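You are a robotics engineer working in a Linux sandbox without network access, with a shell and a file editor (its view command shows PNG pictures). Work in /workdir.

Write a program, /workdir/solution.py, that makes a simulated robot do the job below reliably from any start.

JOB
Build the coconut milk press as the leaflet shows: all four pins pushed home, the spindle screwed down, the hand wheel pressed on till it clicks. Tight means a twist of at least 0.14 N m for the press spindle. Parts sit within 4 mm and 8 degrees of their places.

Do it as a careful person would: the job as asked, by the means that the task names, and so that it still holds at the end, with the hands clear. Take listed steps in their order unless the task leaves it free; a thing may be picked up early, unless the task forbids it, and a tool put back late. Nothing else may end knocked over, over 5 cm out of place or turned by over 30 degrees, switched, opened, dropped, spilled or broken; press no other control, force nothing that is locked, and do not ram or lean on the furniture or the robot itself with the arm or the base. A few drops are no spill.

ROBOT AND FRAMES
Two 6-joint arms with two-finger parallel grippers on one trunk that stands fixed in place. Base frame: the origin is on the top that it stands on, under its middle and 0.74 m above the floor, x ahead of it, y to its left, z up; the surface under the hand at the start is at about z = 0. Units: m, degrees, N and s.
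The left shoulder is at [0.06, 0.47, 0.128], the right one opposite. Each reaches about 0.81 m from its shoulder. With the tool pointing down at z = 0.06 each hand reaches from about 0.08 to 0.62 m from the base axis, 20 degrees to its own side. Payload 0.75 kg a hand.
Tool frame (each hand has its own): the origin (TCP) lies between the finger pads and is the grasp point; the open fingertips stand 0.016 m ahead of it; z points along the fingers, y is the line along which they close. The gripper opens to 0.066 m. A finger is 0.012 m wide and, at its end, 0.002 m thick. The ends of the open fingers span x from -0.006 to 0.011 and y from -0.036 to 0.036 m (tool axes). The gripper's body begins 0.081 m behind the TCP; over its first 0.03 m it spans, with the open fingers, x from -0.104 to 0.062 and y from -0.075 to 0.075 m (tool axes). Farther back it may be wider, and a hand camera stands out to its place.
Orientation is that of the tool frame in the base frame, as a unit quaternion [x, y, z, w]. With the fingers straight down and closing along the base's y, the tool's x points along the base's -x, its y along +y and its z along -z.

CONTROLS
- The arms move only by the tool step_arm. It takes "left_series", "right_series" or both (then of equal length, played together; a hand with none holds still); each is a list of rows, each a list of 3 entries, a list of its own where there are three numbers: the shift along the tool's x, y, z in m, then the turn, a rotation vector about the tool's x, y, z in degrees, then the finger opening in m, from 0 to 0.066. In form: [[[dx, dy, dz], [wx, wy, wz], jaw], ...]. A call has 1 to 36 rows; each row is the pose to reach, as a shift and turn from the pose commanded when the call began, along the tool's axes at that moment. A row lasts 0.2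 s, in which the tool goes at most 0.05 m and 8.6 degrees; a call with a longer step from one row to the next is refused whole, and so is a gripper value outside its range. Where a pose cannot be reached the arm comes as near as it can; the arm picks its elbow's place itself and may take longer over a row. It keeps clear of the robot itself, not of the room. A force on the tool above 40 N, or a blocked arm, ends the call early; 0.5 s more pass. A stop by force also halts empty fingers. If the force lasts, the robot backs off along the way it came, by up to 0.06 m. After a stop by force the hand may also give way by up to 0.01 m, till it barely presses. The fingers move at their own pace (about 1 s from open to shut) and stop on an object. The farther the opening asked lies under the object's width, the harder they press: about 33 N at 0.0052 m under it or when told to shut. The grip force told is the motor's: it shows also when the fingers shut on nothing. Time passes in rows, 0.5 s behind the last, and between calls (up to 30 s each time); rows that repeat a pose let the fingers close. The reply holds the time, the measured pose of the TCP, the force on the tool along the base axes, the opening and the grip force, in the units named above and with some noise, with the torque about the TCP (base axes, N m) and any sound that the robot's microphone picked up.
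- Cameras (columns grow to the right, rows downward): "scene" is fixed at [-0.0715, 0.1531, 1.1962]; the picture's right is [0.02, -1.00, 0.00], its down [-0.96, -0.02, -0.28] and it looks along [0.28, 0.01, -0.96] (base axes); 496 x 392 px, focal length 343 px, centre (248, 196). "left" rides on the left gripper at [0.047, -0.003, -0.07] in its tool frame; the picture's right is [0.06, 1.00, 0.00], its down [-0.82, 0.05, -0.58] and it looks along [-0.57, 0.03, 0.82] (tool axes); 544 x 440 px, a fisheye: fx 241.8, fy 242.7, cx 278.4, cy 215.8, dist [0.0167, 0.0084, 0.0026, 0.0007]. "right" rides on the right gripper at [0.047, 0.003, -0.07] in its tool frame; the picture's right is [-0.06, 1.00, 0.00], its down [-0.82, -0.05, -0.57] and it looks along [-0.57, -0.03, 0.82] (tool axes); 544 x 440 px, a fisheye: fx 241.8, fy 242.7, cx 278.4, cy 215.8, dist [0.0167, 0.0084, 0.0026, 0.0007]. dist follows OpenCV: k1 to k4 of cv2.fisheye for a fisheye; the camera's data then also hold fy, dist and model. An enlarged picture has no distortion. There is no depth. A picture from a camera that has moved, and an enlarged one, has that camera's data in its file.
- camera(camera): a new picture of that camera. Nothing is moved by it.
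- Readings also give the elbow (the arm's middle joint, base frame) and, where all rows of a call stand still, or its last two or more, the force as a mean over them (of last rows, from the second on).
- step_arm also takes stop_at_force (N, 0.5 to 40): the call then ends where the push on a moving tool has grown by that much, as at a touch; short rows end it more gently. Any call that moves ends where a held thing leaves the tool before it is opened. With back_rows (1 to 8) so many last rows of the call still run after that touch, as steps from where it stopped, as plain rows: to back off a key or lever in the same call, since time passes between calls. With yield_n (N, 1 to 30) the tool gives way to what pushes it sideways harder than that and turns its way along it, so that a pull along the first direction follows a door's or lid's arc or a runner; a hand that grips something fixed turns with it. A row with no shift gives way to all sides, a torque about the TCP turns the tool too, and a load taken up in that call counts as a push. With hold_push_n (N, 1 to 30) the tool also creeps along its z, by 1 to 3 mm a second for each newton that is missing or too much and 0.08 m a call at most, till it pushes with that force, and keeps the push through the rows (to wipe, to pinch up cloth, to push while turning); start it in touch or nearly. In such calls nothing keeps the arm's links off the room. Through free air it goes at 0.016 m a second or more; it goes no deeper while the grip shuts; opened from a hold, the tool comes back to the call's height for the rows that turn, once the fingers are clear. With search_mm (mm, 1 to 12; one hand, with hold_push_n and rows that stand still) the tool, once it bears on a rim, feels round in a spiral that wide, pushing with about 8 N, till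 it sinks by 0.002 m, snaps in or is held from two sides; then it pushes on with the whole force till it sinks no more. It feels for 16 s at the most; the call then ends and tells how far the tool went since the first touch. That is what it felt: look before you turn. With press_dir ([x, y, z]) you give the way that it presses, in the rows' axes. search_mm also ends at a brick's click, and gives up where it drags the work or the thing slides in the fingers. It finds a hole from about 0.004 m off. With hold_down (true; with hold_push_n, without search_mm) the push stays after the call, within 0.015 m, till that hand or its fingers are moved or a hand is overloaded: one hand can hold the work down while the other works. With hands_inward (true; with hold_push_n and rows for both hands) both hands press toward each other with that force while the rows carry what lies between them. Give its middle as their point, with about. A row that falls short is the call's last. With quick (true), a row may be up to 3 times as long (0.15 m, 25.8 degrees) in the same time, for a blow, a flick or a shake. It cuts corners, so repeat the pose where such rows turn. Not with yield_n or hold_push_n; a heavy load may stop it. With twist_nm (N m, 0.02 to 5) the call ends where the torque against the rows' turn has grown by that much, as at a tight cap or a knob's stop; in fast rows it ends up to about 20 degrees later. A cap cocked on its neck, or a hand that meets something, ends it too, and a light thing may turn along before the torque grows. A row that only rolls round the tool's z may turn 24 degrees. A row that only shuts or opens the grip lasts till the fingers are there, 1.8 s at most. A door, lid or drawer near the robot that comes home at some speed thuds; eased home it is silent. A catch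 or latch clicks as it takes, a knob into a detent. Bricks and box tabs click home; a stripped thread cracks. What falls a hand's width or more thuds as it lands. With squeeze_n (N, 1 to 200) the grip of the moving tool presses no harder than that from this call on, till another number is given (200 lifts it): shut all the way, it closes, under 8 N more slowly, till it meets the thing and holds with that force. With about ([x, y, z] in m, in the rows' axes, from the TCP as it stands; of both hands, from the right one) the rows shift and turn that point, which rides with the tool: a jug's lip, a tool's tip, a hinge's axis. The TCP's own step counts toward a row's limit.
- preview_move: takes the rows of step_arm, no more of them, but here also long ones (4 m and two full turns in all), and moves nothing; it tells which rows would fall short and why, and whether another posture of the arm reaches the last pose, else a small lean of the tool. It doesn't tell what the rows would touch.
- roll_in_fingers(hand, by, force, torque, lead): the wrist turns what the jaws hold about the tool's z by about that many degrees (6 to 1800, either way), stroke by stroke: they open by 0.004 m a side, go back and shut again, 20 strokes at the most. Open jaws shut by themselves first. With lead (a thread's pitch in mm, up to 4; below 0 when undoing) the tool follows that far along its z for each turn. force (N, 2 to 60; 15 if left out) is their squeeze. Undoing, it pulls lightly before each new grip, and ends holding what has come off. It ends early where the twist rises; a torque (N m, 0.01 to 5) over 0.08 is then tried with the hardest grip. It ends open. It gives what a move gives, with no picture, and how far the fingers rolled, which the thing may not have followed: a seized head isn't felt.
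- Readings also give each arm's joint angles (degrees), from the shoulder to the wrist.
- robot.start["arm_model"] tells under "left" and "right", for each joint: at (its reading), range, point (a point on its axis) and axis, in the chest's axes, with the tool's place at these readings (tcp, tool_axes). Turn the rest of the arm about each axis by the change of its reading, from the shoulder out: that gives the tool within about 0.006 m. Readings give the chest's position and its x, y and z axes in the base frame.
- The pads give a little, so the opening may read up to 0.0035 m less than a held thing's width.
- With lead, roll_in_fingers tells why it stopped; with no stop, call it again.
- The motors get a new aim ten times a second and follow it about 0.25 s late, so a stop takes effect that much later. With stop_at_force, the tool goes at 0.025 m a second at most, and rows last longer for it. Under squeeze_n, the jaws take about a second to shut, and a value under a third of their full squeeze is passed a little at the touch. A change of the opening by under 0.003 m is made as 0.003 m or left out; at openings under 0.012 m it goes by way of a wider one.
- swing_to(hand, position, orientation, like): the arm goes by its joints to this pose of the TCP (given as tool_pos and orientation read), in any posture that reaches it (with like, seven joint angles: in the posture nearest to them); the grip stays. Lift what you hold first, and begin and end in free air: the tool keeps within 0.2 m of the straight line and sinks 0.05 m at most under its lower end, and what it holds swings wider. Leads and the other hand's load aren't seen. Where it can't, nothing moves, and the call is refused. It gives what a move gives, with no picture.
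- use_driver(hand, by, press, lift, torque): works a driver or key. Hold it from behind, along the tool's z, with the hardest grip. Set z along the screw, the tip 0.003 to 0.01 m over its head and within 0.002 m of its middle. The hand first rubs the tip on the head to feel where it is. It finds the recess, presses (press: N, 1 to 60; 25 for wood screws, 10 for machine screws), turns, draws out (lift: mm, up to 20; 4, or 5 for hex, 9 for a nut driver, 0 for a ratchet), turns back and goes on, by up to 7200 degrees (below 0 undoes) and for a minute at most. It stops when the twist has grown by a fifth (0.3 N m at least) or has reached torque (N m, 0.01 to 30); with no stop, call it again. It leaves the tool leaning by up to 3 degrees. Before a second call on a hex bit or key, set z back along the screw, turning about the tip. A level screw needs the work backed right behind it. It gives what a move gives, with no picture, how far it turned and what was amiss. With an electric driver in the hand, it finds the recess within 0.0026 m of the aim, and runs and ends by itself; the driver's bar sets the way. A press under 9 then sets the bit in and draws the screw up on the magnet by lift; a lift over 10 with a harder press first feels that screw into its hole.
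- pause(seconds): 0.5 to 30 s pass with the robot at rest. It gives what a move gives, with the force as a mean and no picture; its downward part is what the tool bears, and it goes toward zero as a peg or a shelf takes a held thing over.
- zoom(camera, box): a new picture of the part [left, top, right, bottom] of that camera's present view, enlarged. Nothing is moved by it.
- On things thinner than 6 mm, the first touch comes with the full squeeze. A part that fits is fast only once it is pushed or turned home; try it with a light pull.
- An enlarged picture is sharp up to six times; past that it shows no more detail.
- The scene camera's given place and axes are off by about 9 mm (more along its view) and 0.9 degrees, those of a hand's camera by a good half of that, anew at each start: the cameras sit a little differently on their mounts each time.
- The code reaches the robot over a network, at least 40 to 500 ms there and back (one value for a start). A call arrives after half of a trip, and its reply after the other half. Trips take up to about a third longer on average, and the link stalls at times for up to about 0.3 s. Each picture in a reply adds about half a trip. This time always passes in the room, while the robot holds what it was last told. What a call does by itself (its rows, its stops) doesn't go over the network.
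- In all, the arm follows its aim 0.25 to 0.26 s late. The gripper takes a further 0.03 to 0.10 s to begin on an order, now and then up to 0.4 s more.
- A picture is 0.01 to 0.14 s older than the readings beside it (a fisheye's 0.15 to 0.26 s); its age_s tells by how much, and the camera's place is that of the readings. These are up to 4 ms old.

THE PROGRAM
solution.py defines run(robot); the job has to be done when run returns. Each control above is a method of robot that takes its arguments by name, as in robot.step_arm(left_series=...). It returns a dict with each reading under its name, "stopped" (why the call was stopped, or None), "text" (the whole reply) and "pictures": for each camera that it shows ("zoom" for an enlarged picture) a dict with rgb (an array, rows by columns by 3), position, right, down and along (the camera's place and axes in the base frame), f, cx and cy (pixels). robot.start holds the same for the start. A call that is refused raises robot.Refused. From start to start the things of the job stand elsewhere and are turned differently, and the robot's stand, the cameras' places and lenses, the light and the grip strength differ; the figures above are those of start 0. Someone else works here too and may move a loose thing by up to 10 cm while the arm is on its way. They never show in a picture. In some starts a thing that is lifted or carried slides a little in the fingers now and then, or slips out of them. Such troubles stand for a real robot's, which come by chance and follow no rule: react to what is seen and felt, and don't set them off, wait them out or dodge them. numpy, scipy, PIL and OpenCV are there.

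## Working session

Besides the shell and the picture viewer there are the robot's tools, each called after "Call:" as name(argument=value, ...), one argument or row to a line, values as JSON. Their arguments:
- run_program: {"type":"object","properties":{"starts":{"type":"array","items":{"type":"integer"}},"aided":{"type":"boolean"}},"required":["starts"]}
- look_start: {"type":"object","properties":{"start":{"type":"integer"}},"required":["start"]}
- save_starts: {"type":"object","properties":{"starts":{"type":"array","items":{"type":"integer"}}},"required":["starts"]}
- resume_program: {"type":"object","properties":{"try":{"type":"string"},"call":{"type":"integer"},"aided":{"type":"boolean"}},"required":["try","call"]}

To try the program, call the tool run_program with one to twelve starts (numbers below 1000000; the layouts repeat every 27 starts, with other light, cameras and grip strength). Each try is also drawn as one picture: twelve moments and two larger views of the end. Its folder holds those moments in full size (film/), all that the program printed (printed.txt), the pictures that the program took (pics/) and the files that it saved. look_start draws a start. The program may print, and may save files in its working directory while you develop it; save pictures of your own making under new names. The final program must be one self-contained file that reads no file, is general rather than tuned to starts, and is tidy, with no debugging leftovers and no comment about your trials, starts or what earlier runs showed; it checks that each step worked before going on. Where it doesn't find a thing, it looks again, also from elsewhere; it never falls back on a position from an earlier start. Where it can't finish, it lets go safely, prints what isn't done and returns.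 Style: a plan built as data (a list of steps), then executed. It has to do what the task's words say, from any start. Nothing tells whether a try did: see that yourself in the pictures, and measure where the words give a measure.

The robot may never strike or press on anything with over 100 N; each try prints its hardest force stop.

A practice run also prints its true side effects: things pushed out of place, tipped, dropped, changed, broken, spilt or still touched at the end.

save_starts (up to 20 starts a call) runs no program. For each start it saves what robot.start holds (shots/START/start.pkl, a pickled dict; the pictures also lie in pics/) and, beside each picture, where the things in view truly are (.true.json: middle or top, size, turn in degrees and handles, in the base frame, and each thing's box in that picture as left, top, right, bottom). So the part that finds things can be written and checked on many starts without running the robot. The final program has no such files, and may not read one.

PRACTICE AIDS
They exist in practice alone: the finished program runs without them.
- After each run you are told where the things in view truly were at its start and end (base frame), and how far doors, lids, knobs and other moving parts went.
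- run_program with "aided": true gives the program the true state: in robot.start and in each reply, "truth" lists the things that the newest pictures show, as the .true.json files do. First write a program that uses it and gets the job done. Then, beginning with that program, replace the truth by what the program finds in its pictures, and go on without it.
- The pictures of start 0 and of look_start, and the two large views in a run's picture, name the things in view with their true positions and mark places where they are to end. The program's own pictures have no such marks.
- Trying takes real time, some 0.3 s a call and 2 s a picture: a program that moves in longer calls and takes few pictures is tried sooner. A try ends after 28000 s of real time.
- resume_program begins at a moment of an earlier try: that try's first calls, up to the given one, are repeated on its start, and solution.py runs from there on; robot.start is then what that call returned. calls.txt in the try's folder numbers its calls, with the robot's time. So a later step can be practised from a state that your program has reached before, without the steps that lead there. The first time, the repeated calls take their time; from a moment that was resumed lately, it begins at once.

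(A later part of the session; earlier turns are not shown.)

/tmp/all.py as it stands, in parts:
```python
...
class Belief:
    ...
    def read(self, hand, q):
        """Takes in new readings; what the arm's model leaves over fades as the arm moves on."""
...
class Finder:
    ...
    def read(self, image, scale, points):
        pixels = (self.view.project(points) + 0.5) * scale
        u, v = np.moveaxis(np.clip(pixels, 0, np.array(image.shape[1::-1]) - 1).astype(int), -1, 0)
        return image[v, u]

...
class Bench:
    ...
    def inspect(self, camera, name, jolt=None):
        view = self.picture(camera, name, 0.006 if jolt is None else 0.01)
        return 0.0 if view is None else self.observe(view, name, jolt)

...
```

```bash
cd /workdir && grep -E "TROUBLE|UNDONE|CHECKPOINT|offset|see#|PURSUE" runs/034_start16/log.txt | cut -c1-200 | head -90; echo; grep -E "see#|offset" runs/033_start14/log.txt | awk '$1>=913 && $1<=966' | cut -c1-160
```

```text
926 CHECKPOINT 14 call 926 clock 1903.9 cpu 2 rss ['155060']
928    see#0 left beam q0.79 w501 s2.9 [-0.9 -0.2  0.1 -0.1  0.1  0.2] 
929    see#1 left wheel q0.70 w267 s1.4 [ 0.2  0.2 -0.3  0.   0.1  0.1] 
929    offset wheel [ 0.4 -0.  -0.1] 0.7 deg
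931    see#2 left beam q0.73 w415 s2.4 [-0.3  0.7  0.   0.2  0.1  0.1] 
932    see#3 left spindle q0.63 w50 s1.6 [-0.3  0.4  3.6 -1.8 -1.2 -0. ] JOLT
932    offset spindle [-1.4  2.1  3.2] 1.9 deg
934    see#4 left beam q0.78 w461 s1.7 [ 0.   0.3 -0.3 -0.  -0.1  0.1] 
935    see#5 left spindle q0.64 w54 s1.0 [-1.5  0.4  1.4  0.3 -0.7 -0. ] JOLT
935    offset spindle [-3.5  2.3  4.6] 2.2 deg
935    offset spindle [-3.5  2.3  4.6] 2.2 deg
935 UNDONE ['screw the spindle down tight']
937    see#6 left beam q0.72 w332 s1.4 [-0.3  0.4 -0.1 -0.   0.   0.1] 
938    see#7 left pin 3 q0.55 w108 s1.3 [ 2.4  0.  -0.4  0.9  0.2 -0. ] JOLT
938    offset pin 3 [-2.  -0.9 -3.2] 1.1 deg
940    see#8 left beam q0.76 w317 s1.5 [ 0.3  0.4 -0.3  0.  -0.1  0.1] 
941    see#9 left pin 3 q0.75 w132 s2.6 [-0.4  0.6  0.5  0.3  0.4  0. ] 
941    offset pin 3 [-1.8 -0.7 -3. ] 1.6 deg
943    see#10 left beam q0.78 w431 s2.0 [-0.1 -0.3 -0.4  0.  -0.1  0. ] 
944    see#11 left pin 2 q0.77 w131 s1.4 [ 1.4  0.4 -2.2  1.2  1.5  0. ] JOLT
944    offset pin 2 [-2.5 -0.7 -3. ] 2.4 deg
946    see#12 left beam q0.71 w308 s1.4 [-0.4  0.2  0.1  0.   0.1  0.1] 
947    see#13 left pin 2 q0.75 w106 s1.2 [-0.2  0.  -0.7 -0.9 -2.2  0. ] JOLT
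947    offset pin 2 [-3.1  0.  -1.3] 0.4 deg
947    offset pin 2 [-3.1  0.  -1.3] 0.4 deg
947 UNDONE ['push the upper right pin home']
949    see#14 left base q0.57 w727 s1.6 [-0.1 -0.4 -0.2 -0.  -0.   0.1] 
950    see#15 left pin 4 q0.59 w111 s0.7 [-0.7  0.4 -0.6  0.5 -1.1  0. ] JOLT
950    offset pin 4 [-0.7  0.2 -0.9] 1.6 deg
952    see#16 left base q0.59 w595 s1.2 [-0.5 -0.2  0.1  0.   0.1 -0.1] 
953    see#17 left pin 1 q0.62 w96 s0.3 [ 0.2 -0.1 -0.2  0.3  0.3 -0. ] JOLT
953    offset pin 1 [-0.3 -0.5 -0.7] 0.8 deg
955    see#18 left base q0.58 w687 s0.9 [ 0.2  0.3 -0.   0.   0.   0.1] 
956    see#19 left upright 2 q0.58 w197 s1.7 [-1.7  2.9  0.4  0.5  0.5 -0.4] JOLT
956    offset upright 2 [-1.   1.4  1.5] 0.7 deg
958    see#20 left base q0.77 w489 s2.0 [ 0.7 -0.6  0.1  0.  -0.1 -0.1] 
959    see#21 left upright 1 q0.62 w188 s0.9 [-1.7  0.5 -0.5  0.3  0.3 -0. ] JOLT
959    offset upright 1 [-1.3  0.5  0.6] 0.4 deg
961    see#22 left sleeve q0.61 w216 s0.8 [-0.   0.   0.2 -0.   0.1  0. ] 
962    see#23 left plunger q0.38 w135 s0.9 [0.2 0.2 0.1 0.  0.  0. ] 
962    offset plunger [-0.3 -0.2 -0.1] 0.0 deg
964    see#24 left base q0.65 w689 s0.8 [ 0.2 -0.2 -0.1 -0.  -0.  -0.1] 
965    see#25 left pan q0.57 w325 s1.5 [ 0.2  0.2 -0.3 -0.1  0.1 -0. ] 
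965    offset pan [-0.7  0.   0.1] 0.2 deg
967    see#26 left base q0.65 w665 s1.2 [-0.3  0.3  0.1  0.1  0.   0.1] 
968    see#27 left cup q0.67 w168 s1.1 [-0.2 -0.2 -0.1 -0.  -0.   0. ] 
968    offset cup [-0.6  0.1 -0. ] 0.1 deg
970    see#28 left beam q0.82 w163 s1.6 [ 0.5  0.2 -0.5 -0.   0.   0. ] 
971    see#29 left pin 2 q0.75 w123 s1.2 [-1.3  0.2 -1.8  0.3  0.9  0. ] JOLT
971    offset pin 2 [-4.8  0.1 -0.6] 1.0 deg
983    see#30 left beam q0.79 w161 s1.9 [ 0.7 -0.1 -0.3 -0.   0.  -0. ] 
984    see#31 left pin 2 q0.74 w112 s0.6 [ 0.2  0.1 -1.3 -0.2  0.8  0. ] 
984    offset pin 2 [-1.3  0.2 -0.7] 0.8 deg
984 CHECKPOINT 13 call 984 clock 2007.1 cpu 7 rss ['157352']
984 TROUBLE the left arm cannot reach that far
986    see#32 left beam q0.74 w362 s1.9 [ 0.6  0.3  0.2  0.  -0.1  0.1] 
987    see#33 left spindle q0.47 w66 s2.6 [ 1.3 -1.1 -2.9  0.2 -0.1  0. ] 
987    offset spindle [-2.2  1.1  1.8] 2.1 deg
992 TROUBLE the left arm was stopped in row 3 (left hand): the held thing left the tool; the commanded pose is now the measured one
997    see#34 left beam q0.77 w508 s1.7 [ 0.1 -0.5  0.1  0.  -0.1  0.1] 
998    see#35 left wheel q0.72 w276 s2.2 [ 0.1 -0.5  0.   0.   0.1  0.1] 
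998    offset wheel [ 0.5 -0.2 -0.1] 0.8 deg
1000    see#36 left beam q0.71 w457 s1.5 [ 0.2  0.2 -0.2 -0.   0.1  0.1] 
1001    see#37 left pin 3 q0.61 w93 s3.2 [-0.7 -0.2 -0.9 -0.2 -0.3  0. ] 
1001    offset pin 3 [-2.3 -0.5 -2.2] 1.3 deg
1003    see#38 left beam q0.79 w398 s1.6 [ 0.2  0.2 -0.3  0.1 -0.1  0.1] 
1004    see#39 left pin 3 q0.62 w126 s1.0 [ 1.6 -0.5  0.7  0.1  1.1 -0. ] JOLT
1004    offset pin 3 [-1.6 -1.  -4.5] 2.3 deg
1004    offset pin 3 [-1.6 -1.  -4.5] 2.3 deg
1004 UNDONE ['push the upper left pin home']
1006    see#40 left beam q0.69 w236 s1.9 [-0.4 -0.3  0.3  0.   0.   0.1] 
1007    see#41 left pin 2 q0.85 w110 s0.7 [ 0.6 -0.   1.   1.   0.3  0. ] JOLT
1007    offset pin 2 [-0.4 -0.5 -1.5] 1.4 deg
1009    see#42 left base q0.60 w661 s1.4 [-0.2 -0.  -0.1 -0.1 -0.   0.1] 
1010    see#43 left pin 4 q0.49 w111 s1.6 [ 0.6 -0.4  0.4 -0.1 -0.3 -0. ] 
1010    offset pin 4 [-0.5 -0.  -1.3] 1.3 deg
1012    see#44 left base q0.61 w651 s1.0 [-0.2 -0.3 -0.2  0.   0.  -0.1] 
1013    see#45 left pin 1 q0.45 w93 s0.2 [-0.3 -0.2  0.1 -0.2 -0.1  0. ] JOLT
1013    offset pin 1 [-0.2 -0.6 -0.4] 0.6 deg
1015    see#46 left base q0.67 w763 s2.5 [-0.4  0.8  0.1  0.1  0.2  0.1] 
1016    see#47 left upright 2 q0.50 w199 s2.0 [ 0.1 -0.5 -0.7  0.   0.1  0.2] 
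1016    offset upright 2 [-0.8  1.   0.9] 0.7 deg
1018    see#48 left base q0.67 w711 s2.0 [ 0.5 -1.   0.1 -0.1 -0.  -0.2] 
1019    see#49 left upright 1 q0.64 w206 s0.9 [ 0.1 -0.2  0.2  0.   0.  -0. ] 
1019    offset upright 1 [-1.3  0.4  0.7] 0.4 deg
1021    see#50 left sleeve q0.63 w222 s0.9 [ 0.3  0.1 -0.2  0.  -0.   0. ] 
1022    see#51 left plunger q0.39 w135 s0.3 [ 0.1 -0.   0.1 -0.  -0.  -0. ] 
1022    offset plunger [-0.3 -0.2 -0. ] 0.1 deg
1024    see#52 left base q0.81 w647 s1.8 [-0.4  0.6  0.3  0.1  0.1  0. ] 
1025    see#53 left pan q0.68 w319 s1.1 [-0.1 -0.1 -0.1  0.1  0.   0. ] 

913    see#70 left wheel q0.75 w248 s0.8 [ 0.1 -0.2 -0.9  0.1  0.2 -1.4] 
913    offset wheel [ 0.2 -0.2  0.3] 1.4 deg
915    see#71 left beam q0.80 w498 s1.9 [-0.4  0.4 -0.4  0.1  0.1  0.1] 
916    see#72 left wheel q0.67 w271 s3.0 [ 0.3 -0.5  0.6  0.1  0.1  0. ] 
916    offset wheel [ 0.3 -0.5  0.6] 1.4 deg
918    see#73 left beam q0.70 w478 s2.1 [-0.3  0.2  0.2  0.   0.1  0.2] 
919    see#74 left spindle q0.68 w54 s1.2 [ 0.2  0.7  2.3 -1.4 -0.9  0. ] JOLT
919    offset spindle [-0.8  1.7  2.2] 1.7 deg
921    see#75 left beam q0.78 w519 s1.7 [ 0.2  0.1 -0.2  0.  -0.   0.2] 
922    see#76 left spindle q0.60 w59 s0.8 [-1.   0.5  1.3  0.3 -0.9 -0. ] JOLT
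922    offset spindle [-2.4  2.   3.5] 2.0 deg
922    offset spindle [-2.4  2.   3.5] 2.0 deg
924    see#77 left beam q0.73 w485 s2.0 [-0.2  0.3 -0.1 -0.   0.1  0.2] 
925    see#78 left pin 4 q0.60 w107 s1.0 [ 1.5  0.1 -0.7  1.  -0.6 -0. ] JOLT
925    offset pin 4 [-2.2 -0.3 -1.8] 1.1 deg
927    see#79 left beam q0.80 w406 s1.5 [ 0.3  0.2 -0.1 -0.  -0.   0.2] 
928    see#80 left pin 4 q0.56 w122 s1.7 [-0.3  0.3  0.3  0.2  0.4 -0. ] 
928    offset pin 4 [-2.1 -0.2 -1.8] 1.4 deg
928    offset pin 4 [-2.1 -0.2 -1.8] 1.4 deg
930    see#81 left beam q0.71 w226 s2.0 [-0.3  0.1  0.2  0.   0.   0.2] 
931    see#82 left pin 3 q0.74 w104 s1.4 [ 0.1  0.9 -0.4  2.6  0.5  0. ] JOLT
931    offset pin 3 [-1.7 -0.4 -1.3] 2.6 deg
933    see#83 left base q0.68 w701 s1.6 [ 0.1 -0.1 -0.5 -0.  -0.1  0. ] 
934    see#84 left pin 2 q0.40 w107 s1.2 [0.2 0.2 0.3 2.3 0.3 0. ] JOLT
934    offset pin 2 [-1.2 -1.  -2.4] 5.6 deg
936    see#85 left base q0.65 w629 s0.8 [-0.  -0.3 -0.1  0.   0.  -0.1] 
937    see#86 left pin 1 q0.67 w93 s0.5 [ 0.1 -0.8 -0.2  0.6 -0.4 -0. ] JOLT
937    offset pin 1 [-0.3 -0.5 -1.2] 0.9 deg
939    see#87 left base q0.71 w728 s1.7 [-0.2 -0.3 -0.2 -0.  -0.1 -0.1] 
940    see#88 left upright 2 q0.49 w192 s2.4 [ 0.6  0.1 -0.5 -0.1 -0.  -0.2] 
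940    offset upright 2 [ 0.3 -0.2  0.4] 0.2 deg
942    see#89 left base q0.67 w445 s0.7 [ 0.1 -0.2 -0.2  0.  -0.  -0. ] 
943    see#90 left upright 1 q0.80 w202 s2.3 [-0.1 -0.5 -0.5  0.1  0.  -0.2] 
943    offset upright 1 [-0.4  0.8  0.3] 0.2 deg
945    see#91 left sleeve q0.72 w217 s0.7 [-0.   0.1  0.1 -0.   0.1  0. ] 
946    see#92 left plunger q0.39 w123 s0.6 [ 0.2 -0.  -0.   0.   0.   0. ] 
946    offset plunger [ 0.6 -1.1 -0.1] 0.1 deg
948    see#93 left base q0.69 w655 s1.0 [ 0.2  0.1 -0.2  0.   0.1 -0. ] 
949    see#94 left pan q0.59 w347 s1.4 [ 0.1  0.  -0.3 -0.1 -0.1  0. ] 
949    offset pan [0.2 1.3 0.5] 0.3 deg
951    see#95 left base q0.58 w805 s1.7 [-0.2  0.2  0.2  0.1  0.1  0.1] 
952    see#96 left cup q0.71 w182 s1.1 [ 0.2 -0.3 -0.1  0.  -0.   0. ] 
952    offset cup [ 1.  -1.3  0. ] 0.0 deg
954    see#97 left beam q0.85 w217 s0.9 [ 0.1  0.3  0.2 -0.1  0.   0. ] 
955    see#98 left pin 4 q0.87 w131 s1.1 [-1.4  0.2 -1.7 -0.4  0.5  0. ] JOLT
955    offset pin 4 [-3.8  0.3 -0.7] 1.4 deg
964    see#99 left beam q0.81 w210 s1.1 [ 0.3 -0.1  0.1 -0.   0.   0. ] 
965    see#100 left pin 4 q0.88 w124 s0.7 [ 0.1  0.3 -1.1 -0.2  1.1  0. ] 
965    offset pin 4 [-1.1  0.5 -0.9] 1.2 deg
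```

```bash
cd /workdir && cat src/j_bench.py src/k_scout.py
```

```text
# ---------------------------------------------------------------- the bench and what is on it

MATCH_NOISE = doubt(0.15, 0.05)
FIXED_DOUBT = doubt(np.array([20, 20, 0.3]), np.array([0.03, 0.03, 2]))
UNSURVEYED = np.where(SQUARES[..., 0] > 0.52, TALLEST, 0.19)


class Bench:
    """Knows where the things and the arms are, looks at them, and moves the arms between them."""

    def __init__(self, robot):
        self.belief = Belief()
        for hand in SIDE:
            self.belief.doubt_arm(hand)
        self.link = Link(robot, self.belief)
        self.arms = {hand: Arm(self.link, hand) for hand in SIDE}
        self.eyes = Eyes(self.link)
        self.things, self.imagined, self.clutter = {}, {}, Clutter(UNSURVEYED)

    def pose(self, name):
        return self.imagined[name] if name in self.imagined else self.belief.pose(name)

    @contextlib.contextmanager
    def imagining(self, poses):
        """Lets things stand elsewhere for a while, to plan ahead."""
        self.imagined = poses
        try:
            yield
        finally:
            self.imagined = {}

    def note(self, name, kind, pose, cov):
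        self.things[name] = kind
        self.belief.put(name, pose, cov)

    def forget(self, name):
        self.things.pop(name, None)

    def held(self, hand):
        return [name for name in self.things if self.belief.parent[name] == hand]

    def corners(self, name):
        return carry(self.pose(name), self.things[name].shape.corners)

    def bodies(self, but=()):
        return [(kind.shape, self.pose(name)) for name, kind in self.things.items() if name not in but]

    def arm_bodies(self, hand, width):
        frames = self.pose((hand, 'mount')) @ chain(hand, self.belief.wrist(hand)[0])
        return [(jaws(width), self.pose(hand)), (PALM, frames[6]), (FOREARM, frames[2]), (UPPER_ARM, frames[1])]

    def robot_bodies(self, view):
        bodies = [(TRUNK, np.eye(4))] + [(FOOT, frame(None, shoulder(hand) * (1, 1, 0))) for hand in SIDE]
        for hand in SIDE:
            bodies += self.arm_bodies(hand, view.widths[hand])[:1 if hand == view.camera else 4]
        return bodies

    def obstacles(self, hand, but=(), other_arm=True):
        bodies = self.bodies(list(but) + self.held(hand)) + [(TRUNK_BERTH, np.eye(4))]
        if other_arm:
            bodies += self.arm_bodies(OTHER[hand], OPEN)
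        bodies += [(FOOT_BERTH, frame(None, shoulder(h) * (1, 1, 0))) for h in SIDE]
        return Obstacles(bodies, self.clutter, mount=self.pose((hand, 'mount')), errors=self.belief.value[hand, 'offset'])

    def balls(self, hand):
        """The hand and what it holds."""
        held = [np.c_[carry(self.belief.value[name], self.things[name].skin[:, :3]), self.things[name].skin[:, 3]]
                for name in self.held(hand)]
        return np.vstack([hand_balls(max(self.arms[hand].jaw, self.arms[hand].width))] + held)

    # ---- looking

    def observe(self, view, name, jolt=None):
        """Matches a thing in a picture, takes that in and tells its quality, 0 for no match.

        `jolt` is the covariance of a move that the thing may have made.
        """
        camera = view.camera, 'camera'
        if name in SIDE:
            shape, others, hidden, least = jaws(view.widths[name]), [], ROBOT, 0.5
        else:
            shape, least = self.things[name].shape, self.things[name].least
            others, hidden = self.bodies([name]) + self.robot_bodies(view), FINGER
        prior = self.belief.spread(name, camera) + MATCH_NOISE
        found, jolted = match(view, self.pose(camera), shape, self.pose(name), prior, others, hidden), False
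        if jolt is not None:
            other = match(view, self.pose(camera), shape, self.pose(name), prior + jolt, others, hidden)
            if other.quality > found.quality + 0.04 or found.surprise > 4.5:
                found, jolted = other, True
        good = found.quality >= least and found.surprise < 6.5
        seen(self, view, name, shape, others, hidden, found, good, jolted)  # dev
        if good:
            self.belief.loosen(name, jolt if jolted else 0)
            self.belief.take(name, camera, found, MATCH_NOISE)
        return found.quality * good

    def picture(self, camera, name, margin=0.006):
        spread = self.belief.spread(name, (camera, 'camera'))
        return self.eyes.look(camera, self.corners(name), margin + 2.5 * np.sqrt(np.trace(spread[:3, :3])))

    def inspect(self, camera, name, jolt=None):
        view = self.picture(camera, name, 0.006 if jolt is None else 0.01)
        return 0.0 if view is None else self.observe(view, name, jolt)

    def pursue(self, camera, name, poses, jolt, least):
        """Looks for a thing round each of these poses; takes in the best match if it has at least this quality."""
        shape = self.things[name].shape
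        view = self.eyes.look(camera, carry_all(poses, shape.corners).reshape(-1, 3), 0.006)
        if view is None:
            return 0.0
        others = self.bodies([name]) + self.robot_bodies(view)
        found = max((match(view, self.eyes.pose(camera), shape, pose, jolt + MATCH_NOISE, others) for pose in poses),
                    key=lambda found: found.quality)
        log('PURSUE', name, 'q%.2f' % found.quality, six(inv(self.pose(name)) @ found.pose))  # dev
        if found.quality < least:
            return 0.0
        self.belief.value[name] = inv(self.pose(self.belief.parent[name])) @ found.pose
        self.belief.loosen(name, jolt / 10)
        return self.observe(view, name)

    def shown(self, name, eye, others):
        """Points on the thing, and which of them no other body hides from the eye."""
        points = carry(self.pose(name), self.things[name].skin[:, :3])
        return points, render(eye, unit(points - eye), others)[0] > np.linalg.norm(points - eye, axis=1) - 2 * MM

    def in_view(self, view, name):
        """How much of the thing a picture should show."""
        camera = self.eyes.pose(view.camera)
        points, free = self.shown(name, camera[:3, 3], self.bodies([name]) + self.robot_bodies(view))
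        return (free & view.holds(view.project(carry(inv(camera), points)))).mean()

    # ---- going about

    def go(self, hand, goal):
        """Takes the arm to a posture by a way that keeps clear of everything."""
        arm = self.arms[hand]
        arm.regain()
        if leeway(goal) < -5:
            raise Trouble('the %s arm cannot reach that far' % hand)
        for margin in (0.022, 0.012):
            way = find_way(hand, arm.q, goal, self.obstacles(hand), self.balls(hand), margin)
            if way is not None:
                log('go', hand, len(way), goal.round(), margin)  # dev
                return arm.travel(way)
        raise Trouble('the %s arm finds no clear way' % hand)

    def park(self, hand, yaw=90):
        """Holds the hand high beside the work, turned outward by `yaw`."""
        q = posture(hand, frame(None, shoulder(hand) * (1, 1, 0)) @ turn(EZ, -yaw * SIDE[hand]) @ shift(0.24, 0, 0.33) @ DOWN)
        if np.abs(self.arms[hand].q - q).max() > 6:
            self.go(hand, q)

    def visit(self, name):
        """Takes a hand to where its camera has a fresh, open view of the thing; tells which."""
        options = []
        for hand, arm in self.arms.items():
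            postures, cost = self.viewpoints(hand, self.corners(name).mean(0), 0.17, 0.3)
            for i in np.argsort(cost)[:40]:
                eye = (tool_at(hand, postures[i]) @ self.belief.value[hand, 'camera'])[:3, 3]
                stale = np.exp(-norm(eye - self.eyes.pose(hand)[:3, 3]) / 0.08)
                options.append((0.5 * cost[i] - 6 * self.shown(name, eye, self.bodies([name]))[1].mean() + 3 * stale
                                + 2 * joint_length(hand, arm.q, postures[i]), hand, postures[i]))
        if not options:
            raise Trouble('no hand can look at the %s' % name)
        _, hand, q = min(options, key=lambda option: option[0])
        self.park(OTHER[hand])
        self.go(hand, q)
        return hand

    def viewpoints(self, hand, point, nearest, farthest, count=1500):
        """Postures with room round them from which the hand's camera sees the point clear of the fingers."""
        yaw = heading(point - shoulder(hand))
        turns = (hinge(True, yaw + DICE.uniform(-60, 60, count)) @ hinge(False, -DICE.uniform(-15, 60, count)) @ DOWN
                 @ hinge(True, DICE.normal(0, 70, count)))
        cameras = turns @ self.belief.value[hand, 'camera']
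        sight = unit(cameras[:, :3, 2] - DICE.uniform(0.25, 0.5, (count, 1)) * cameras[:, :3, 1])
        turns[:, :3, 3] = point - DICE.uniform(nearest, farthest, (count, 1)) * sight - cameras[:, :3, 3]
        cost = awkwardness(hand, turns, self.obstacles(hand, other_arm=False), self.balls(hand), 0.025)
        keep = np.isfinite(cost) & (sight[:, 2] < -0.5)
        return self.arms[hand].solve(turns[keep]), cost[keep]

    # ---- learning the arms' and cameras' errors

    def calibrate(self):
        """Each hand looks at its fingers and, from several postures, at the base."""
        views = [(self.picture('scene', 'base'), 'base')]
        self.observe(*views[0])
        for hand in SIDE:
            tips = carry(self.pose(hand), [(0, y, z) for y in (-0.045, 0.045) for z in (-0.015, 0.02)])
            views.append((self.eyes.look(hand, tips, 0.01), hand))
            self.observe(*views[-1])
            postures, cost = self.viewpoints(hand, carry(self.pose('base'), BASE.middle), 0.27, 0.42)
            postures = postures[np.argsort(cost)[:max(len(cost) * 2 // 3, 12)]]
            used, good = [], 0
            while good < 6:
                if len(used) >= min(len(postures), 12):
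                    raise Trouble('the %s hand does not see the base well' % hand)
                apart = np.linalg.norm((postures[:, None] - np.array(used + [postures[0]])) * (2, 2, 2, 1, 1, 0.5), axis=2)
                used.append(postures[apart.min(1).argmax()])
                self.go(hand, used[-1])
                view = self.picture(hand, 'base')
                if view is not None and self.observe(view, 'base'):
                    views.append((view, 'base'))
                    good += 1
            self.park(hand)
        for hand in SIDE:
            self.belief.doubt_arm(hand)
        for camera in self.eyes.given:
            self.eyes.doubt_camera(camera)
        base = self.pose('base')
        self.belief.put('base', shift(*base[:2, 3]) @ turn(EZ, heading(base[:3, 0])), FIXED_DOUBT)
        for view, name in views:
            for hand in SIDE:
                self.belief.read(hand, view.readings[hand])
            self.observe(view, name)
        self.link.note(self.link.reply)


# ---------------------------------------------------------------- keeping track of the things

WORK_AREA = np.vstack([bench_grid(0.03).reshape(-1, 3) + height * EZ for height in (0, 0.12)])
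OUTLOOKS = {'left': [(0.22, 0.56, 0), (0.52, 0.56, 0), (0.55, 0.25, 0), (0.17, 0.22, 0)],
            'right': [(0.3, -0.42, 0), (0.42, -0.15, 0), (0.18, -0.05, 0)]}
FIXED = ('base', 'leaflet')


class Scout:
    """Finds the things on the bench, and finds them again when they have moved."""

    def __init__(self, bench):
        self.bench, self.settled, self.mistaken = bench, set(FIXED), []
        self.wanted = [name for kind in KINDS.values() for name in kind.names]
        self.strange = (SQUARES[..., 0] > 0.2) & (np.abs(SQUARES[..., 1] - 0.13) > 0.6)
        self.tops = np.full(SQUARES.shape[:2], TALLEST)

    def missing(self):
        return [name for name in self.wanted if name not in self.bench.things]

    def loose(self):
        return [name for name in self.bench.things if name not in self.settled]

    def finder(self, view):
        bench, camera = self.bench, (view.camera, 'camera')
        return Finder(view, bench.pose(camera), bench.belief.spread(camera), bench.bodies() + bench.robot_bodies(view))

    # ---- pictures of the whole bench

    def overview(self, yaw=90, detail=1.1 * MM):
        for hand in SIDE:
            self.bench.park(hand, yaw)
        return self.bench.eyes.panorama(WORK_AREA, detail)

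    def outlook(self, hand, spot):
        self.bench.park(OTHER[hand])
        postures, cost = self.bench.viewpoints(hand, np.array(spot), 0.34, 0.48)
        if not len(cost):
            return None
        self.bench.go(hand, postures[cost.argmin()])
        return self.bench.eyes.look(hand, np.array([spot]), 0.25)

    def views(self):
        """The scene camera's picture, the hands' pictures, and the scene again with the arms elsewhere."""
        yield self.overview()
        for hand, spots in OUTLOOKS.items():
            yield from filter(None, (self.outlook(hand, spot) for spot in spots))
        yield self.overview(35)
        yield self.overview(125)

    # ---- finding

    def check(self, view):
        """Forgets the loose things that the picture doesn't show where they were."""
        bench = self.bench
        for name in self.loose():
            jolt = bench.things[name].resting_doubt(bench.pose(name), 5, 6)
            if bench.in_view(view, name) > 0.65 and not (bench.observe(view, name, jolt) or bench.inspect(view.camera, name, jolt)):
                log('GONE', name)  # dev
                bench.forget(name)

    def candidates(self, finder, kind):
        """Poses that things of this kind may have, the likeliest first."""
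        if kind.name == 'pin' and 'rest' in self.bench.things:
            for pose in self.bench.pose('rest') @ PIN_SLOTS:
                if finder.tint(carry(pose, np.outer([7, 10, 13], EZ) * MM) + 4 * MM * EZ, RED) > 0.25:
                    yield pose
        finds = [(merit - 0.2 * self.doubts(kind, pose), pose) for merit, pose in finder.find(kind)]
        yield from (pose for _, pose in sorted(finds, key=lambda find: -find[0]))

    def doubts(self, kind, pose):
        """How much speaks against a find: earlier mistakes there, and a place among the other things far to the side."""
        aside = abs(carry(pose, kind.shape.middle)[1] - self.bench.pose('base')[1, 3])
        return sum(other is kind and kind.alike(pose, wrong) for other, wrong in self.mistaken) + (aside > 0.51)

    def distrust(self, name):
        self.mistaken.append((self.bench.things[name], self.bench.pose(name)))
        self.bench.forget(name)

    def search(self, finder, kind):
        """Notes those of the kind's missing things that a closer picture confirms."""
        bench, names = self.bench, [name for name in self.missing() if name in kind.names]
        for pose in self.candidates(finder, kind) if names else ():
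            known = any(other is kind and kind.alike(pose, bench.pose(name)) for name, other in bench.things.items())
            if not known and Obstacles(bench.bodies(['rest']), floor=-1.0).room(pose, kind.skin) > -0.005:
                bench.note(names[0], kind, pose, kind.resting_doubt(pose, 4, 3))
                if not bench.inspect(finder.view.camera, names[0]):
                    bench.forget(names[0])
                    continue
                log('FOUND', names[0], six(bench.pose(names[0])))  # dev
                finder.cover(kind.shape, bench.pose(names.pop(0)))
                if not names:
                    return

    def survey(self, least=1):
        """Looks from one place after another, at least so many, till nothing is missing."""
        finders = []
        for view in self.views():
            self.check(view)
            finders.append(self.finder(view))
            for kind in KINDS.values():
                self.search(finders[-1], kind)
            finders[-1].scaled.clear()
            if len(finders) >= least and not self.missing():
                break
        self.wanted = [name for name in self.wanted if name in self.bench.things or KINDS[name.split()[0]].grasps is not None]
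        self.chart(finders, least > 1)

    def review(self):
        """Makes sure that the loose things still lie where they did."""
        if self.loose():
            self.check(self.bench.eyes.panorama(np.vstack([self.bench.corners(name) for name in self.loose()])))
        if self.missing():
            self.survey()

    # ---- the unknown things and the wall

    def chart(self, finders, first):
        for finder in finders:
            for body in self.bench.bodies():
                finder.cover(*body)
            strange, tops = finder.clutter()
            self.strange, self.tops = self.strange | (strange & first), np.minimum(self.tops, tops)
        self.strange &= SQUARES[..., 0] > 0.02
        for name in self.bench.things:
            skin = carry(self.bench.pose(name), self.bench.things[name].skin[:, :3])
            self.strange &= cKDTree(skin[:, :2]).query(SQUARES[..., :2])[0] > 0.014
        self.bench.clutter = self.walled(self.strange * self.tops, self.tops)
        charted(self, finders)  # dev

    def walled(self, heights, tops):
        """The clutter of these heights, with a wall behind the last bare row of the bench."""
        last = max(np.flatnonzero((tops == 0).sum(1) > 10), default=len(tops))
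        return Clutter(np.where(np.arange(len(tops))[:, None] > last + 2, 1.0, heights))

    def begin(self):
        """Finds the base, learns the robot's errors from it, and surveys the bench."""
        bench = self.bench
        for yaw in (90, 35, 125):
            finder = self.finder(self.overview(yaw, 2.2 * MM))
            for _, pose in sorted(finder.find(KINDS['base']), key=lambda find: -find[0])[:1]:
                bench.clutter = self.walled(UNSURVEYED, finder.clutter()[1])
                bench.things.clear()
                bench.note('base', KINDS['base'], pose, FIXED_DOUBT)
                bench.calibrate()
                return self.survey(1 + sum(map(len, OUTLOOKS.values())))
        raise Trouble('the base is not to be seen')
```

```bash
cd /workdir && cat > /tmp/e1.py <<'EOF'
exec(open('/workdir/exp/ed.py').read())
import inspect
print(inspect.signature(sub))
EOF
python3 /tmp/e1.py; cat exp/ed.py; cat src/h_kinds.py src/c_parts.py
```

```text
(f, a, b, c=1)
def sub(f,a,b,c=1):
    f='/workdir/'+f; s=open(f).read(); assert a in s,(f,a); open(f,'w').write(s.replace(a,b) if c==0 else s.replace(a,b,c))
def between(f,a,b,new):
    """replace from the start of a up to (not including) b; b=None: to the end"""
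    f='/workdir/'+f; s=open(f).read(); i=s.index(a); j=s.index(b,i+1) if b else len(s); open(f,'w').write(s[:i]+new+s[j:])


# ---------------------------------------------------------------- how each part lies and is held

DOWN = np.diag([-1.0, 1, -1, 1])
PAD = np.array([0, 0, 9]) * MM
ALL_ROUND = np.array([turn(EZ, yaw) for yaw in range(0, 360, 15)])
HALF_ROUND = ALL_ROUND[::12]
SLIGHT = (0, 10, 20, 30, 40, 50)


def pinches(y, z, tilts, turns, shy=0.0):
    """Tool poses whose pads close along y on a point of a part, tilted from its -z about y, for each turn."""
    tilts = sorted({sign * tilt for tilt in tilts for sign in (-1, 1)})
    return np.array([spin @ shift(0, y * MM, z * MM) @ turn(EY, tilt) @ DOWN @ flip @ frame(None, -PAD - shy * MM * EZ)
                     for spin in turns for tilt in tilts for flip in HALF_ROUND])


def lying(shape, rotation):
    """The shape's pose on the bench, turned like this, with its middle over the origin."""
    x, y, _ = carry(rotation, shape.middle)
    return shift(-x, -y, -carry(rotation, shape.corners)[:, 2].min()) @ rotation


class Kind:
    """A sort of thing: the turns that leave it the same, its resting poses and its grasps.

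    `widths` are the mm between the pads and `spare` what they open beyond that on each side. A match counts from
    the quality `least` on, and from `sure` on where nothing is known of its place. It stands turned within `span`.
    `heft` is what each metre more between the pads and its middle adds to the cost of a grasp.
    """

    def __init__(self, name, shape, turns, rests, grasps=None, widths=0.0, spare=0.0, count=1, least=0.32, sure=0.5,
                 span=360, heft=0.0):
        self.name, self.shape, self.turns, self.grasps = name, shape, turns, grasps
        self.least, self.sure, self.span, self.heft = least, sure, span, heft
        self.names = [name] if count == 1 else ['%s %d' % (name, k + 1) for k in range(count)]
        self.rests = [lying(shape, rest) for rest in rests]
        self.narrowest, self.widest = np.min(widths) * MM, np.max(widths) * MM
        self.jaw = min(self.widest + 2 * spare * MM, OPEN)
        self.round = len(turns) == len(ALL_ROUND)
        self.skin = np.pad(shape.skin(), ((0, 0), (0, 1)))
        if self.round:
            def flat(poses):
                return (poses * (1, 1, 1, 30)).reshape(len(poses), -1)
            self.turned = [cKDTree(flat(grasps)).query(flat(spin @ grasps))[1] for spin in turns]

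    def strain(self):
        lever = np.linalg.norm(self.grasps[:, :3] @ np.r_[PAD, 1] - self.shape.middle, axis=1)
        return self.heft * (lever - lever.min())

    def period(self, pose):
        """The least turn about the upright after which it looks the same in this pose; 1 if every turn will do."""
        if self.round:
            return 1 if abs(pose[2, 2]) > 0.99 else 360
        return 360 // sum((pose @ like @ inv(pose))[2, 2] > 0.99 for like in self.turns)

    def alike(self, pose, other):
        there = self.nearest(other, pose)
        return gap(pose, there)[1] < 25 and norm(carry(pose, self.shape.middle) - carry(there, self.shape.middle)) < 0.014

    def laid(self, pose, rest):
        """The resting pose that is most like this pose."""
        r = pose[:3, :3] @ rest[:3, :3].T
        yaw = heading((r[0, 0] + r[1, 1], r[1, 0] - r[0, 1]))
        return shift(*carry(pose, self.shape.middle)[:2]) @ turn(EZ, yaw) @ rest

    def resting_doubt(self, pose, millimetres, degrees):
        """The covariance of a pose that is unsure only in how it is shifted and turned on the bench."""
        link = adjoint(inv(pose) @ frame(None, carry(pose, self.shape.middle)))
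        degrees = 0.01 if self.period(pose) == 1 else degrees
        return link @ doubt(np.array([millimetres, millimetres, 0.3]), np.array([0.1, 0.1, degrees])) @ link.T

    def levelling(self, pose):
        """The turn about its axis that brings a round part's y level, if it lies."""
        if self.round and abs(pose[2, 2]) < 0.9:
            return turn(EZ, heading(-pose[2, :2]))
        return np.eye(4)

    def nearest(self, goal, pose):
        """That one of the goal's like poses to which the part has to turn least."""
        if self.round:
            return frame(swing(pose[:3, 2], goal[:3, 2]) @ pose[:3, :3], goal[:3, 3])
        return min(goal @ self.turns, key=lambda like: gap(like, pose)[1])


STANDING, ON_SIDE = np.eye(4), turn(EY, 90)
END_FOR_END = np.concatenate([HALF_ROUND, HALF_ROUND @ shift(z=172 * MM) @ turn(EX, 180)])
KINDS = {kind.name: kind for kind in (
    Kind('base', BASE, ALL_ROUND[:1], [STANDING]),
    Kind('leaflet', LEAFLET, ALL_ROUND[:1], [turn(EY, 31)], span=70),
    Kind('holder', HOLDER, ALL_ROUND[:1], [STANDING], sure=0.62),
    Kind('beam', BEAM, HALF_ROUND, [STANDING],
         pinches(0, 18, SLIGHT[:5], [shift(y=y * MM) @ turn(EZ, 90) for y in range(-45, 46, 15)]), 50, 5, sure=0.6, heft=50),
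    Kind('rest', REST, ALL_ROUND[:1], [STANDING], sure=0.38),
    Kind('pin', PIN, ALL_ROUND, [turn(EY, 95.2)],
         np.concatenate([pinches(0, 9, range(70, 146, 5), ALL_ROUND[:12], 3), pinches(0, 8, range(50, 66, 5), ALL_ROUND[:12], 5)]),
         18, 4.5, count=4, least=0.22),
    Kind('upright', UPRIGHT, END_FOR_END, [STANDING, ON_SIDE, turn(EX, 90)],
         pinches(0, 120, SLIGHT + (60, 70), np.concatenate([END_FOR_END[::2], END_FOR_END[::2] @ turn(EZ, 90)])), 28, 10, count=2),
    Kind('pan', PAN, ALL_ROUND[:1], [STANDING], pinches(50.45, 19, SLIGHT, np.delete(ALL_ROUND, range(4, 9), 0)), 3.1, 7),
    Kind('disc', DISC, ALL_ROUND, [STANDING], pinches(0, 23.5, SLIGHT, ALL_ROUND[:12]), 13, 9),
    Kind('plunger', PLUNGER, ALL_ROUND, [STANDING], pinches(0, 56, SLIGHT, ALL_ROUND[:12]), 28, 8),
    Kind('wheel', WHEEL, ALL_ROUND[::3], [STANDING], pinches(0, 23, SLIGHT[:5], ALL_ROUND[:12:3]), 56, 5, sure=0.45),
    Kind('sleeve', SLEEVE, ALL_ROUND, [STANDING], pinches(38, 50, SLIGHT, ALL_ROUND), 3, 7, sure=0.45),
    Kind('cup', CUP, ALL_ROUND, [STANDING], pinches(0, 23, SLIGHT, ALL_ROUND[:12]), 52.5, 7, sure=0.39),
    Kind('spindle', SPINDLE, ALL_ROUND, [turn(EY, 80.6)],
         np.concatenate([pinches(0, 64, range(0, 91, 10), ALL_ROUND[:12]),
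                         pinches(0, 16.5, [0], ALL_ROUND @ shift(z=64 * MM) @ turn(EX, 90))]),
         (16.3, 29.6), 5, least=0.25, sure=0.3, heft=900))}
PIN_SLOTS = [shift(0, y * MM, 14 * MM) @ ON_SIDE for y in (-54, -18, 18, 54)]


# ---------------------------------------------------------------- the kit

PLATE = 10.0
BLOCK_TOP = 46.1
POST_Y = 90.0
CUP_X = -93.0


def joint_holes(z0, z1, pin_z, light):
    """The two mortises of the base or the beam, each with its cross bore."""
    holes = []
    for y in (-POST_Y, POST_Y):
        holes += [(light, box(-13.45, 13.45, y - 9.45, y + 9.45, z0, z1)),
                  (0.4, cross_bore(4.4, -25, -13.45, y, pin_z)), (0.4, cross_bore(4.4, 13.45, 25, y, pin_z))]
    return holes


def tenon(tip, shoulder):
    full, cut, way = oblong(-12.7, 12.7, -8.85, 8.85), oblong(-11, 11, -7.1, 7.1), np.sign(shoulder - tip)
    chamfer = loft(cut, full, tip, tip + 2) if way > 0 else loft(full, cut, tip - 2, tip)
    return [(PINE, chamfer), (PINE, box(-12.7, 12.7, -8.85, 8.85, *sorted((tip + 2 * way, shoulder))))]


def lobes():
    lobe = (rod(8.3, 15.6, 25.8).at(19.65), cone(8.3, 7.5, 25.8, 30, -3.2).at(19.65))
    return [(BLACK, piece.moved(turn(EZ, 45 * k))) for k in range(8) for piece in lobe]


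BASE = Shape([(WOOD, box(-127.7, 61.4, -124.3, 124.3, -1.7, PLATE)),
              (WOOD, box(-24.85, 24.85, -119.75, 119.75, PLATE, BLOCK_TOP)),
              (WOOD, rod(57.9, PLATE, 51.3)), (WOOD, rod(31.4, PLATE, 15.3).at(CUP_X))]
             + [(STEEL, rod(3.8, PLATE, 12).at(x, y)) for x in (-112, 45.9) for y in (-110, 110)],
             [(0.9, rod(53.25, 46.6, 51.3)), (0.9, rod(26.45, PLATE, 15.3).at(CUP_X))]
             + joint_holes(PLATE, BLOCK_TOP, 31.4, 0.4))
CUP = Shape([(STEEL, cone(25.1, 27, 0, 34))], [(1.0, cone(23.5, 25.45, 1.5, 34))])
PAN = Shape([(BLUE, rod(52, 0, 22)), (BLUE, box(-83.85, -47.6, -12.85, 12.85, 5.6, 17.7))],
            [(0.9, rod(48.9, 6.8, 22)), (0.9, box(-83.85, -40, -10.15, 10.15, 6.8, 22))])
DISC = Shape([(WHITE, rod(45.5, 0, 5)), (WHITE, rod(36.1, 5, 8.65)), (WHITE, cone(36.1, 33, 8.65, 11)),
              (WHITE, rod(6.5, 11, 28.2)), (WHITE, cone(6.5, 5, 28.2, 30))])
SLEEVE = Shape([(STEEL, rod(39.5, 0, 58))], [(0.7, rod(36.4, 0, 58))])
PLUNGER = Shape([(PINE, rod(35, 0, 20.85)), (PINE, rod(13.95, 20.85, 68)), (PINE, cone(13.95, 12, 68, 70))])
UPRIGHT = Shape([(PINE, box(-12.7, 12.7, -14.7, 14.7, 30.5, 141.5))] + tenon(0, 30.5) + tenon(172, 141.5),
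                [(0.4, cross_bore(4.5, -12.7, 12.7, 0, z)) for z in (15, 157)])
BEAM = Shape([(WOOD, box(-24.9, 24.9, -114.85, 114.85, 0, 29.75)), (BRASS, rod(16, 29.75, 31.9))],
             [(0.2, rod(7.3, 0, 31.9))] + joint_holes(0, 29.75, 15, 0.5))
PIN = Shape([(RED, cone(6.8, 8.9, 0, 2)), (RED, rod(8.9, 2, 20)), (STEEL, rod(4.05, 20, 71)),
             (STEEL, cone(4.05, 2.4, 71, 76.5))])
SPINDLE = Shape([(STEEL, cone(3.5, 6.3, 0, 5)), (STEEL, rod(6.3, 5, 56)), (STEEL, rod(14.9, 56, 72.3)),
                 (STEEL, rod(4.5, 72.3, 83.5)), (STEEL, cone(4.5, 3.3, 83.5, 86))])
WHEEL = Shape([(BLACK, rod(13, 0, 15.6)), (BLACK, rod(25.4, 15.6, 25.8)), (BLACK, cone(25.4, 22.2, 25.8, 30))] + lobes())
HOLDER = Shape([(TEAK, box(-82, 82, -24.9, 24.9, 0, 27.8))],
               [(0.5, rod(7.9, 5, 27.8).at(-55))] + [(0.5, box(x - 14.15, x + 14.15, -10.1, 10.1, 5, 27.8)) for x in (0, 55)])
REST = Shape([(PINE, box(0, 72.3, -69.9, 69.9, -1.7, 4.3)), (PINE, box(23.65, 29.4, -69.9, 69.9, 4.3, 19.3)),
              (PINE, box(47.65, 61.45, -69.9, 69.9, 4.3, 19.3))],
             [(0.6, box(23, 63, y - 4.75, y + 4.75, 9, 19.3)) for y in (-54, -18, 18, 54)])
TENT = np.array([(0, 0), (167, 100), (0, 300)], float)
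LEAFLET = Shape([(WHITE, loft(TENT, TENT, -212, 212).moved(turn(EX, 90)))])


def finger(side):
    """A finger as the hand's camera sees it, with the middle of the closed jaws as its origin."""
    cuts = [(-62, (-29.6, 24.3, 7.9, 52)), (-20, (-14.8, 16, 3.75, 18.25)), (17.6, (-1.5, 8.5, 0, 1.55))]
    rims = [(z, oblong(x0, x1, *sorted((side * y0, side * y1)))) for z, (x0, x1, y0, y1) in cuts]
    return [(stuff, loft(low, high, z0, z1)) for stuff, (z0, low), (z1, high) in zip((ROBOT, FINGER), rims, rims[1:])]


FINGERS = {side: finger(side) for side in (-1, 1)}


def jaws(width):
    return Shape([(stuff, piece.moved(shift(y=side * width / 2))) for side in FINGERS for stuff, piece in FINGERS[side]])


PALM = Shape([(ROBOT, box(*sizes)) for sizes in ((-27, 27, -76, 76, -96, -60), (25, 60, -12, 12, -92, -72),
                                                 (-116, 10, -25, 25, -137, -96), (-38, 38, -38, 38, -225, -130))])
FOREARM = Shape([(ROBOT, box(-35, 35, -45, 45, -35, 300))])
UPPER_ARM = Shape([(ROBOT, box(-25, 25, -40, 40, 0, 250)), (ROBOT, box(-25, 95, -45, 45, 250, 335))])
FOOT = Shape([(ROBOT, rod(104, 0, 10)), (ROBOT, rod(62, 0, 110)), (ROBOT, box(-35, 35, -50, 50, 110, 160)),
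              (ROBOT, box(-185, 0, -50, 50, 0, 75))])
TRUNK = Shape([(ROBOT, rod(54, 0, 125)), (ROBOT, cone(28, 28, 110, 510, -135)), (ROBOT, box(-180, -60, -70, 70, 500, 820))])
FOOT_BERTH = Shape([(ROBOT, rod(104, 0, 10)), (ROBOT, rod(66, 0, 150)), (ROBOT, rod(60, 150, 190)),
                    (ROBOT, box(-190, 0, -80, 80, 0, 100))])
TRUNK_BERTH = Shape([(ROBOT, rod(72, 0, 130).at(-10)), (ROBOT, box(-160, 30, -50, 50, 120, 900))])
```

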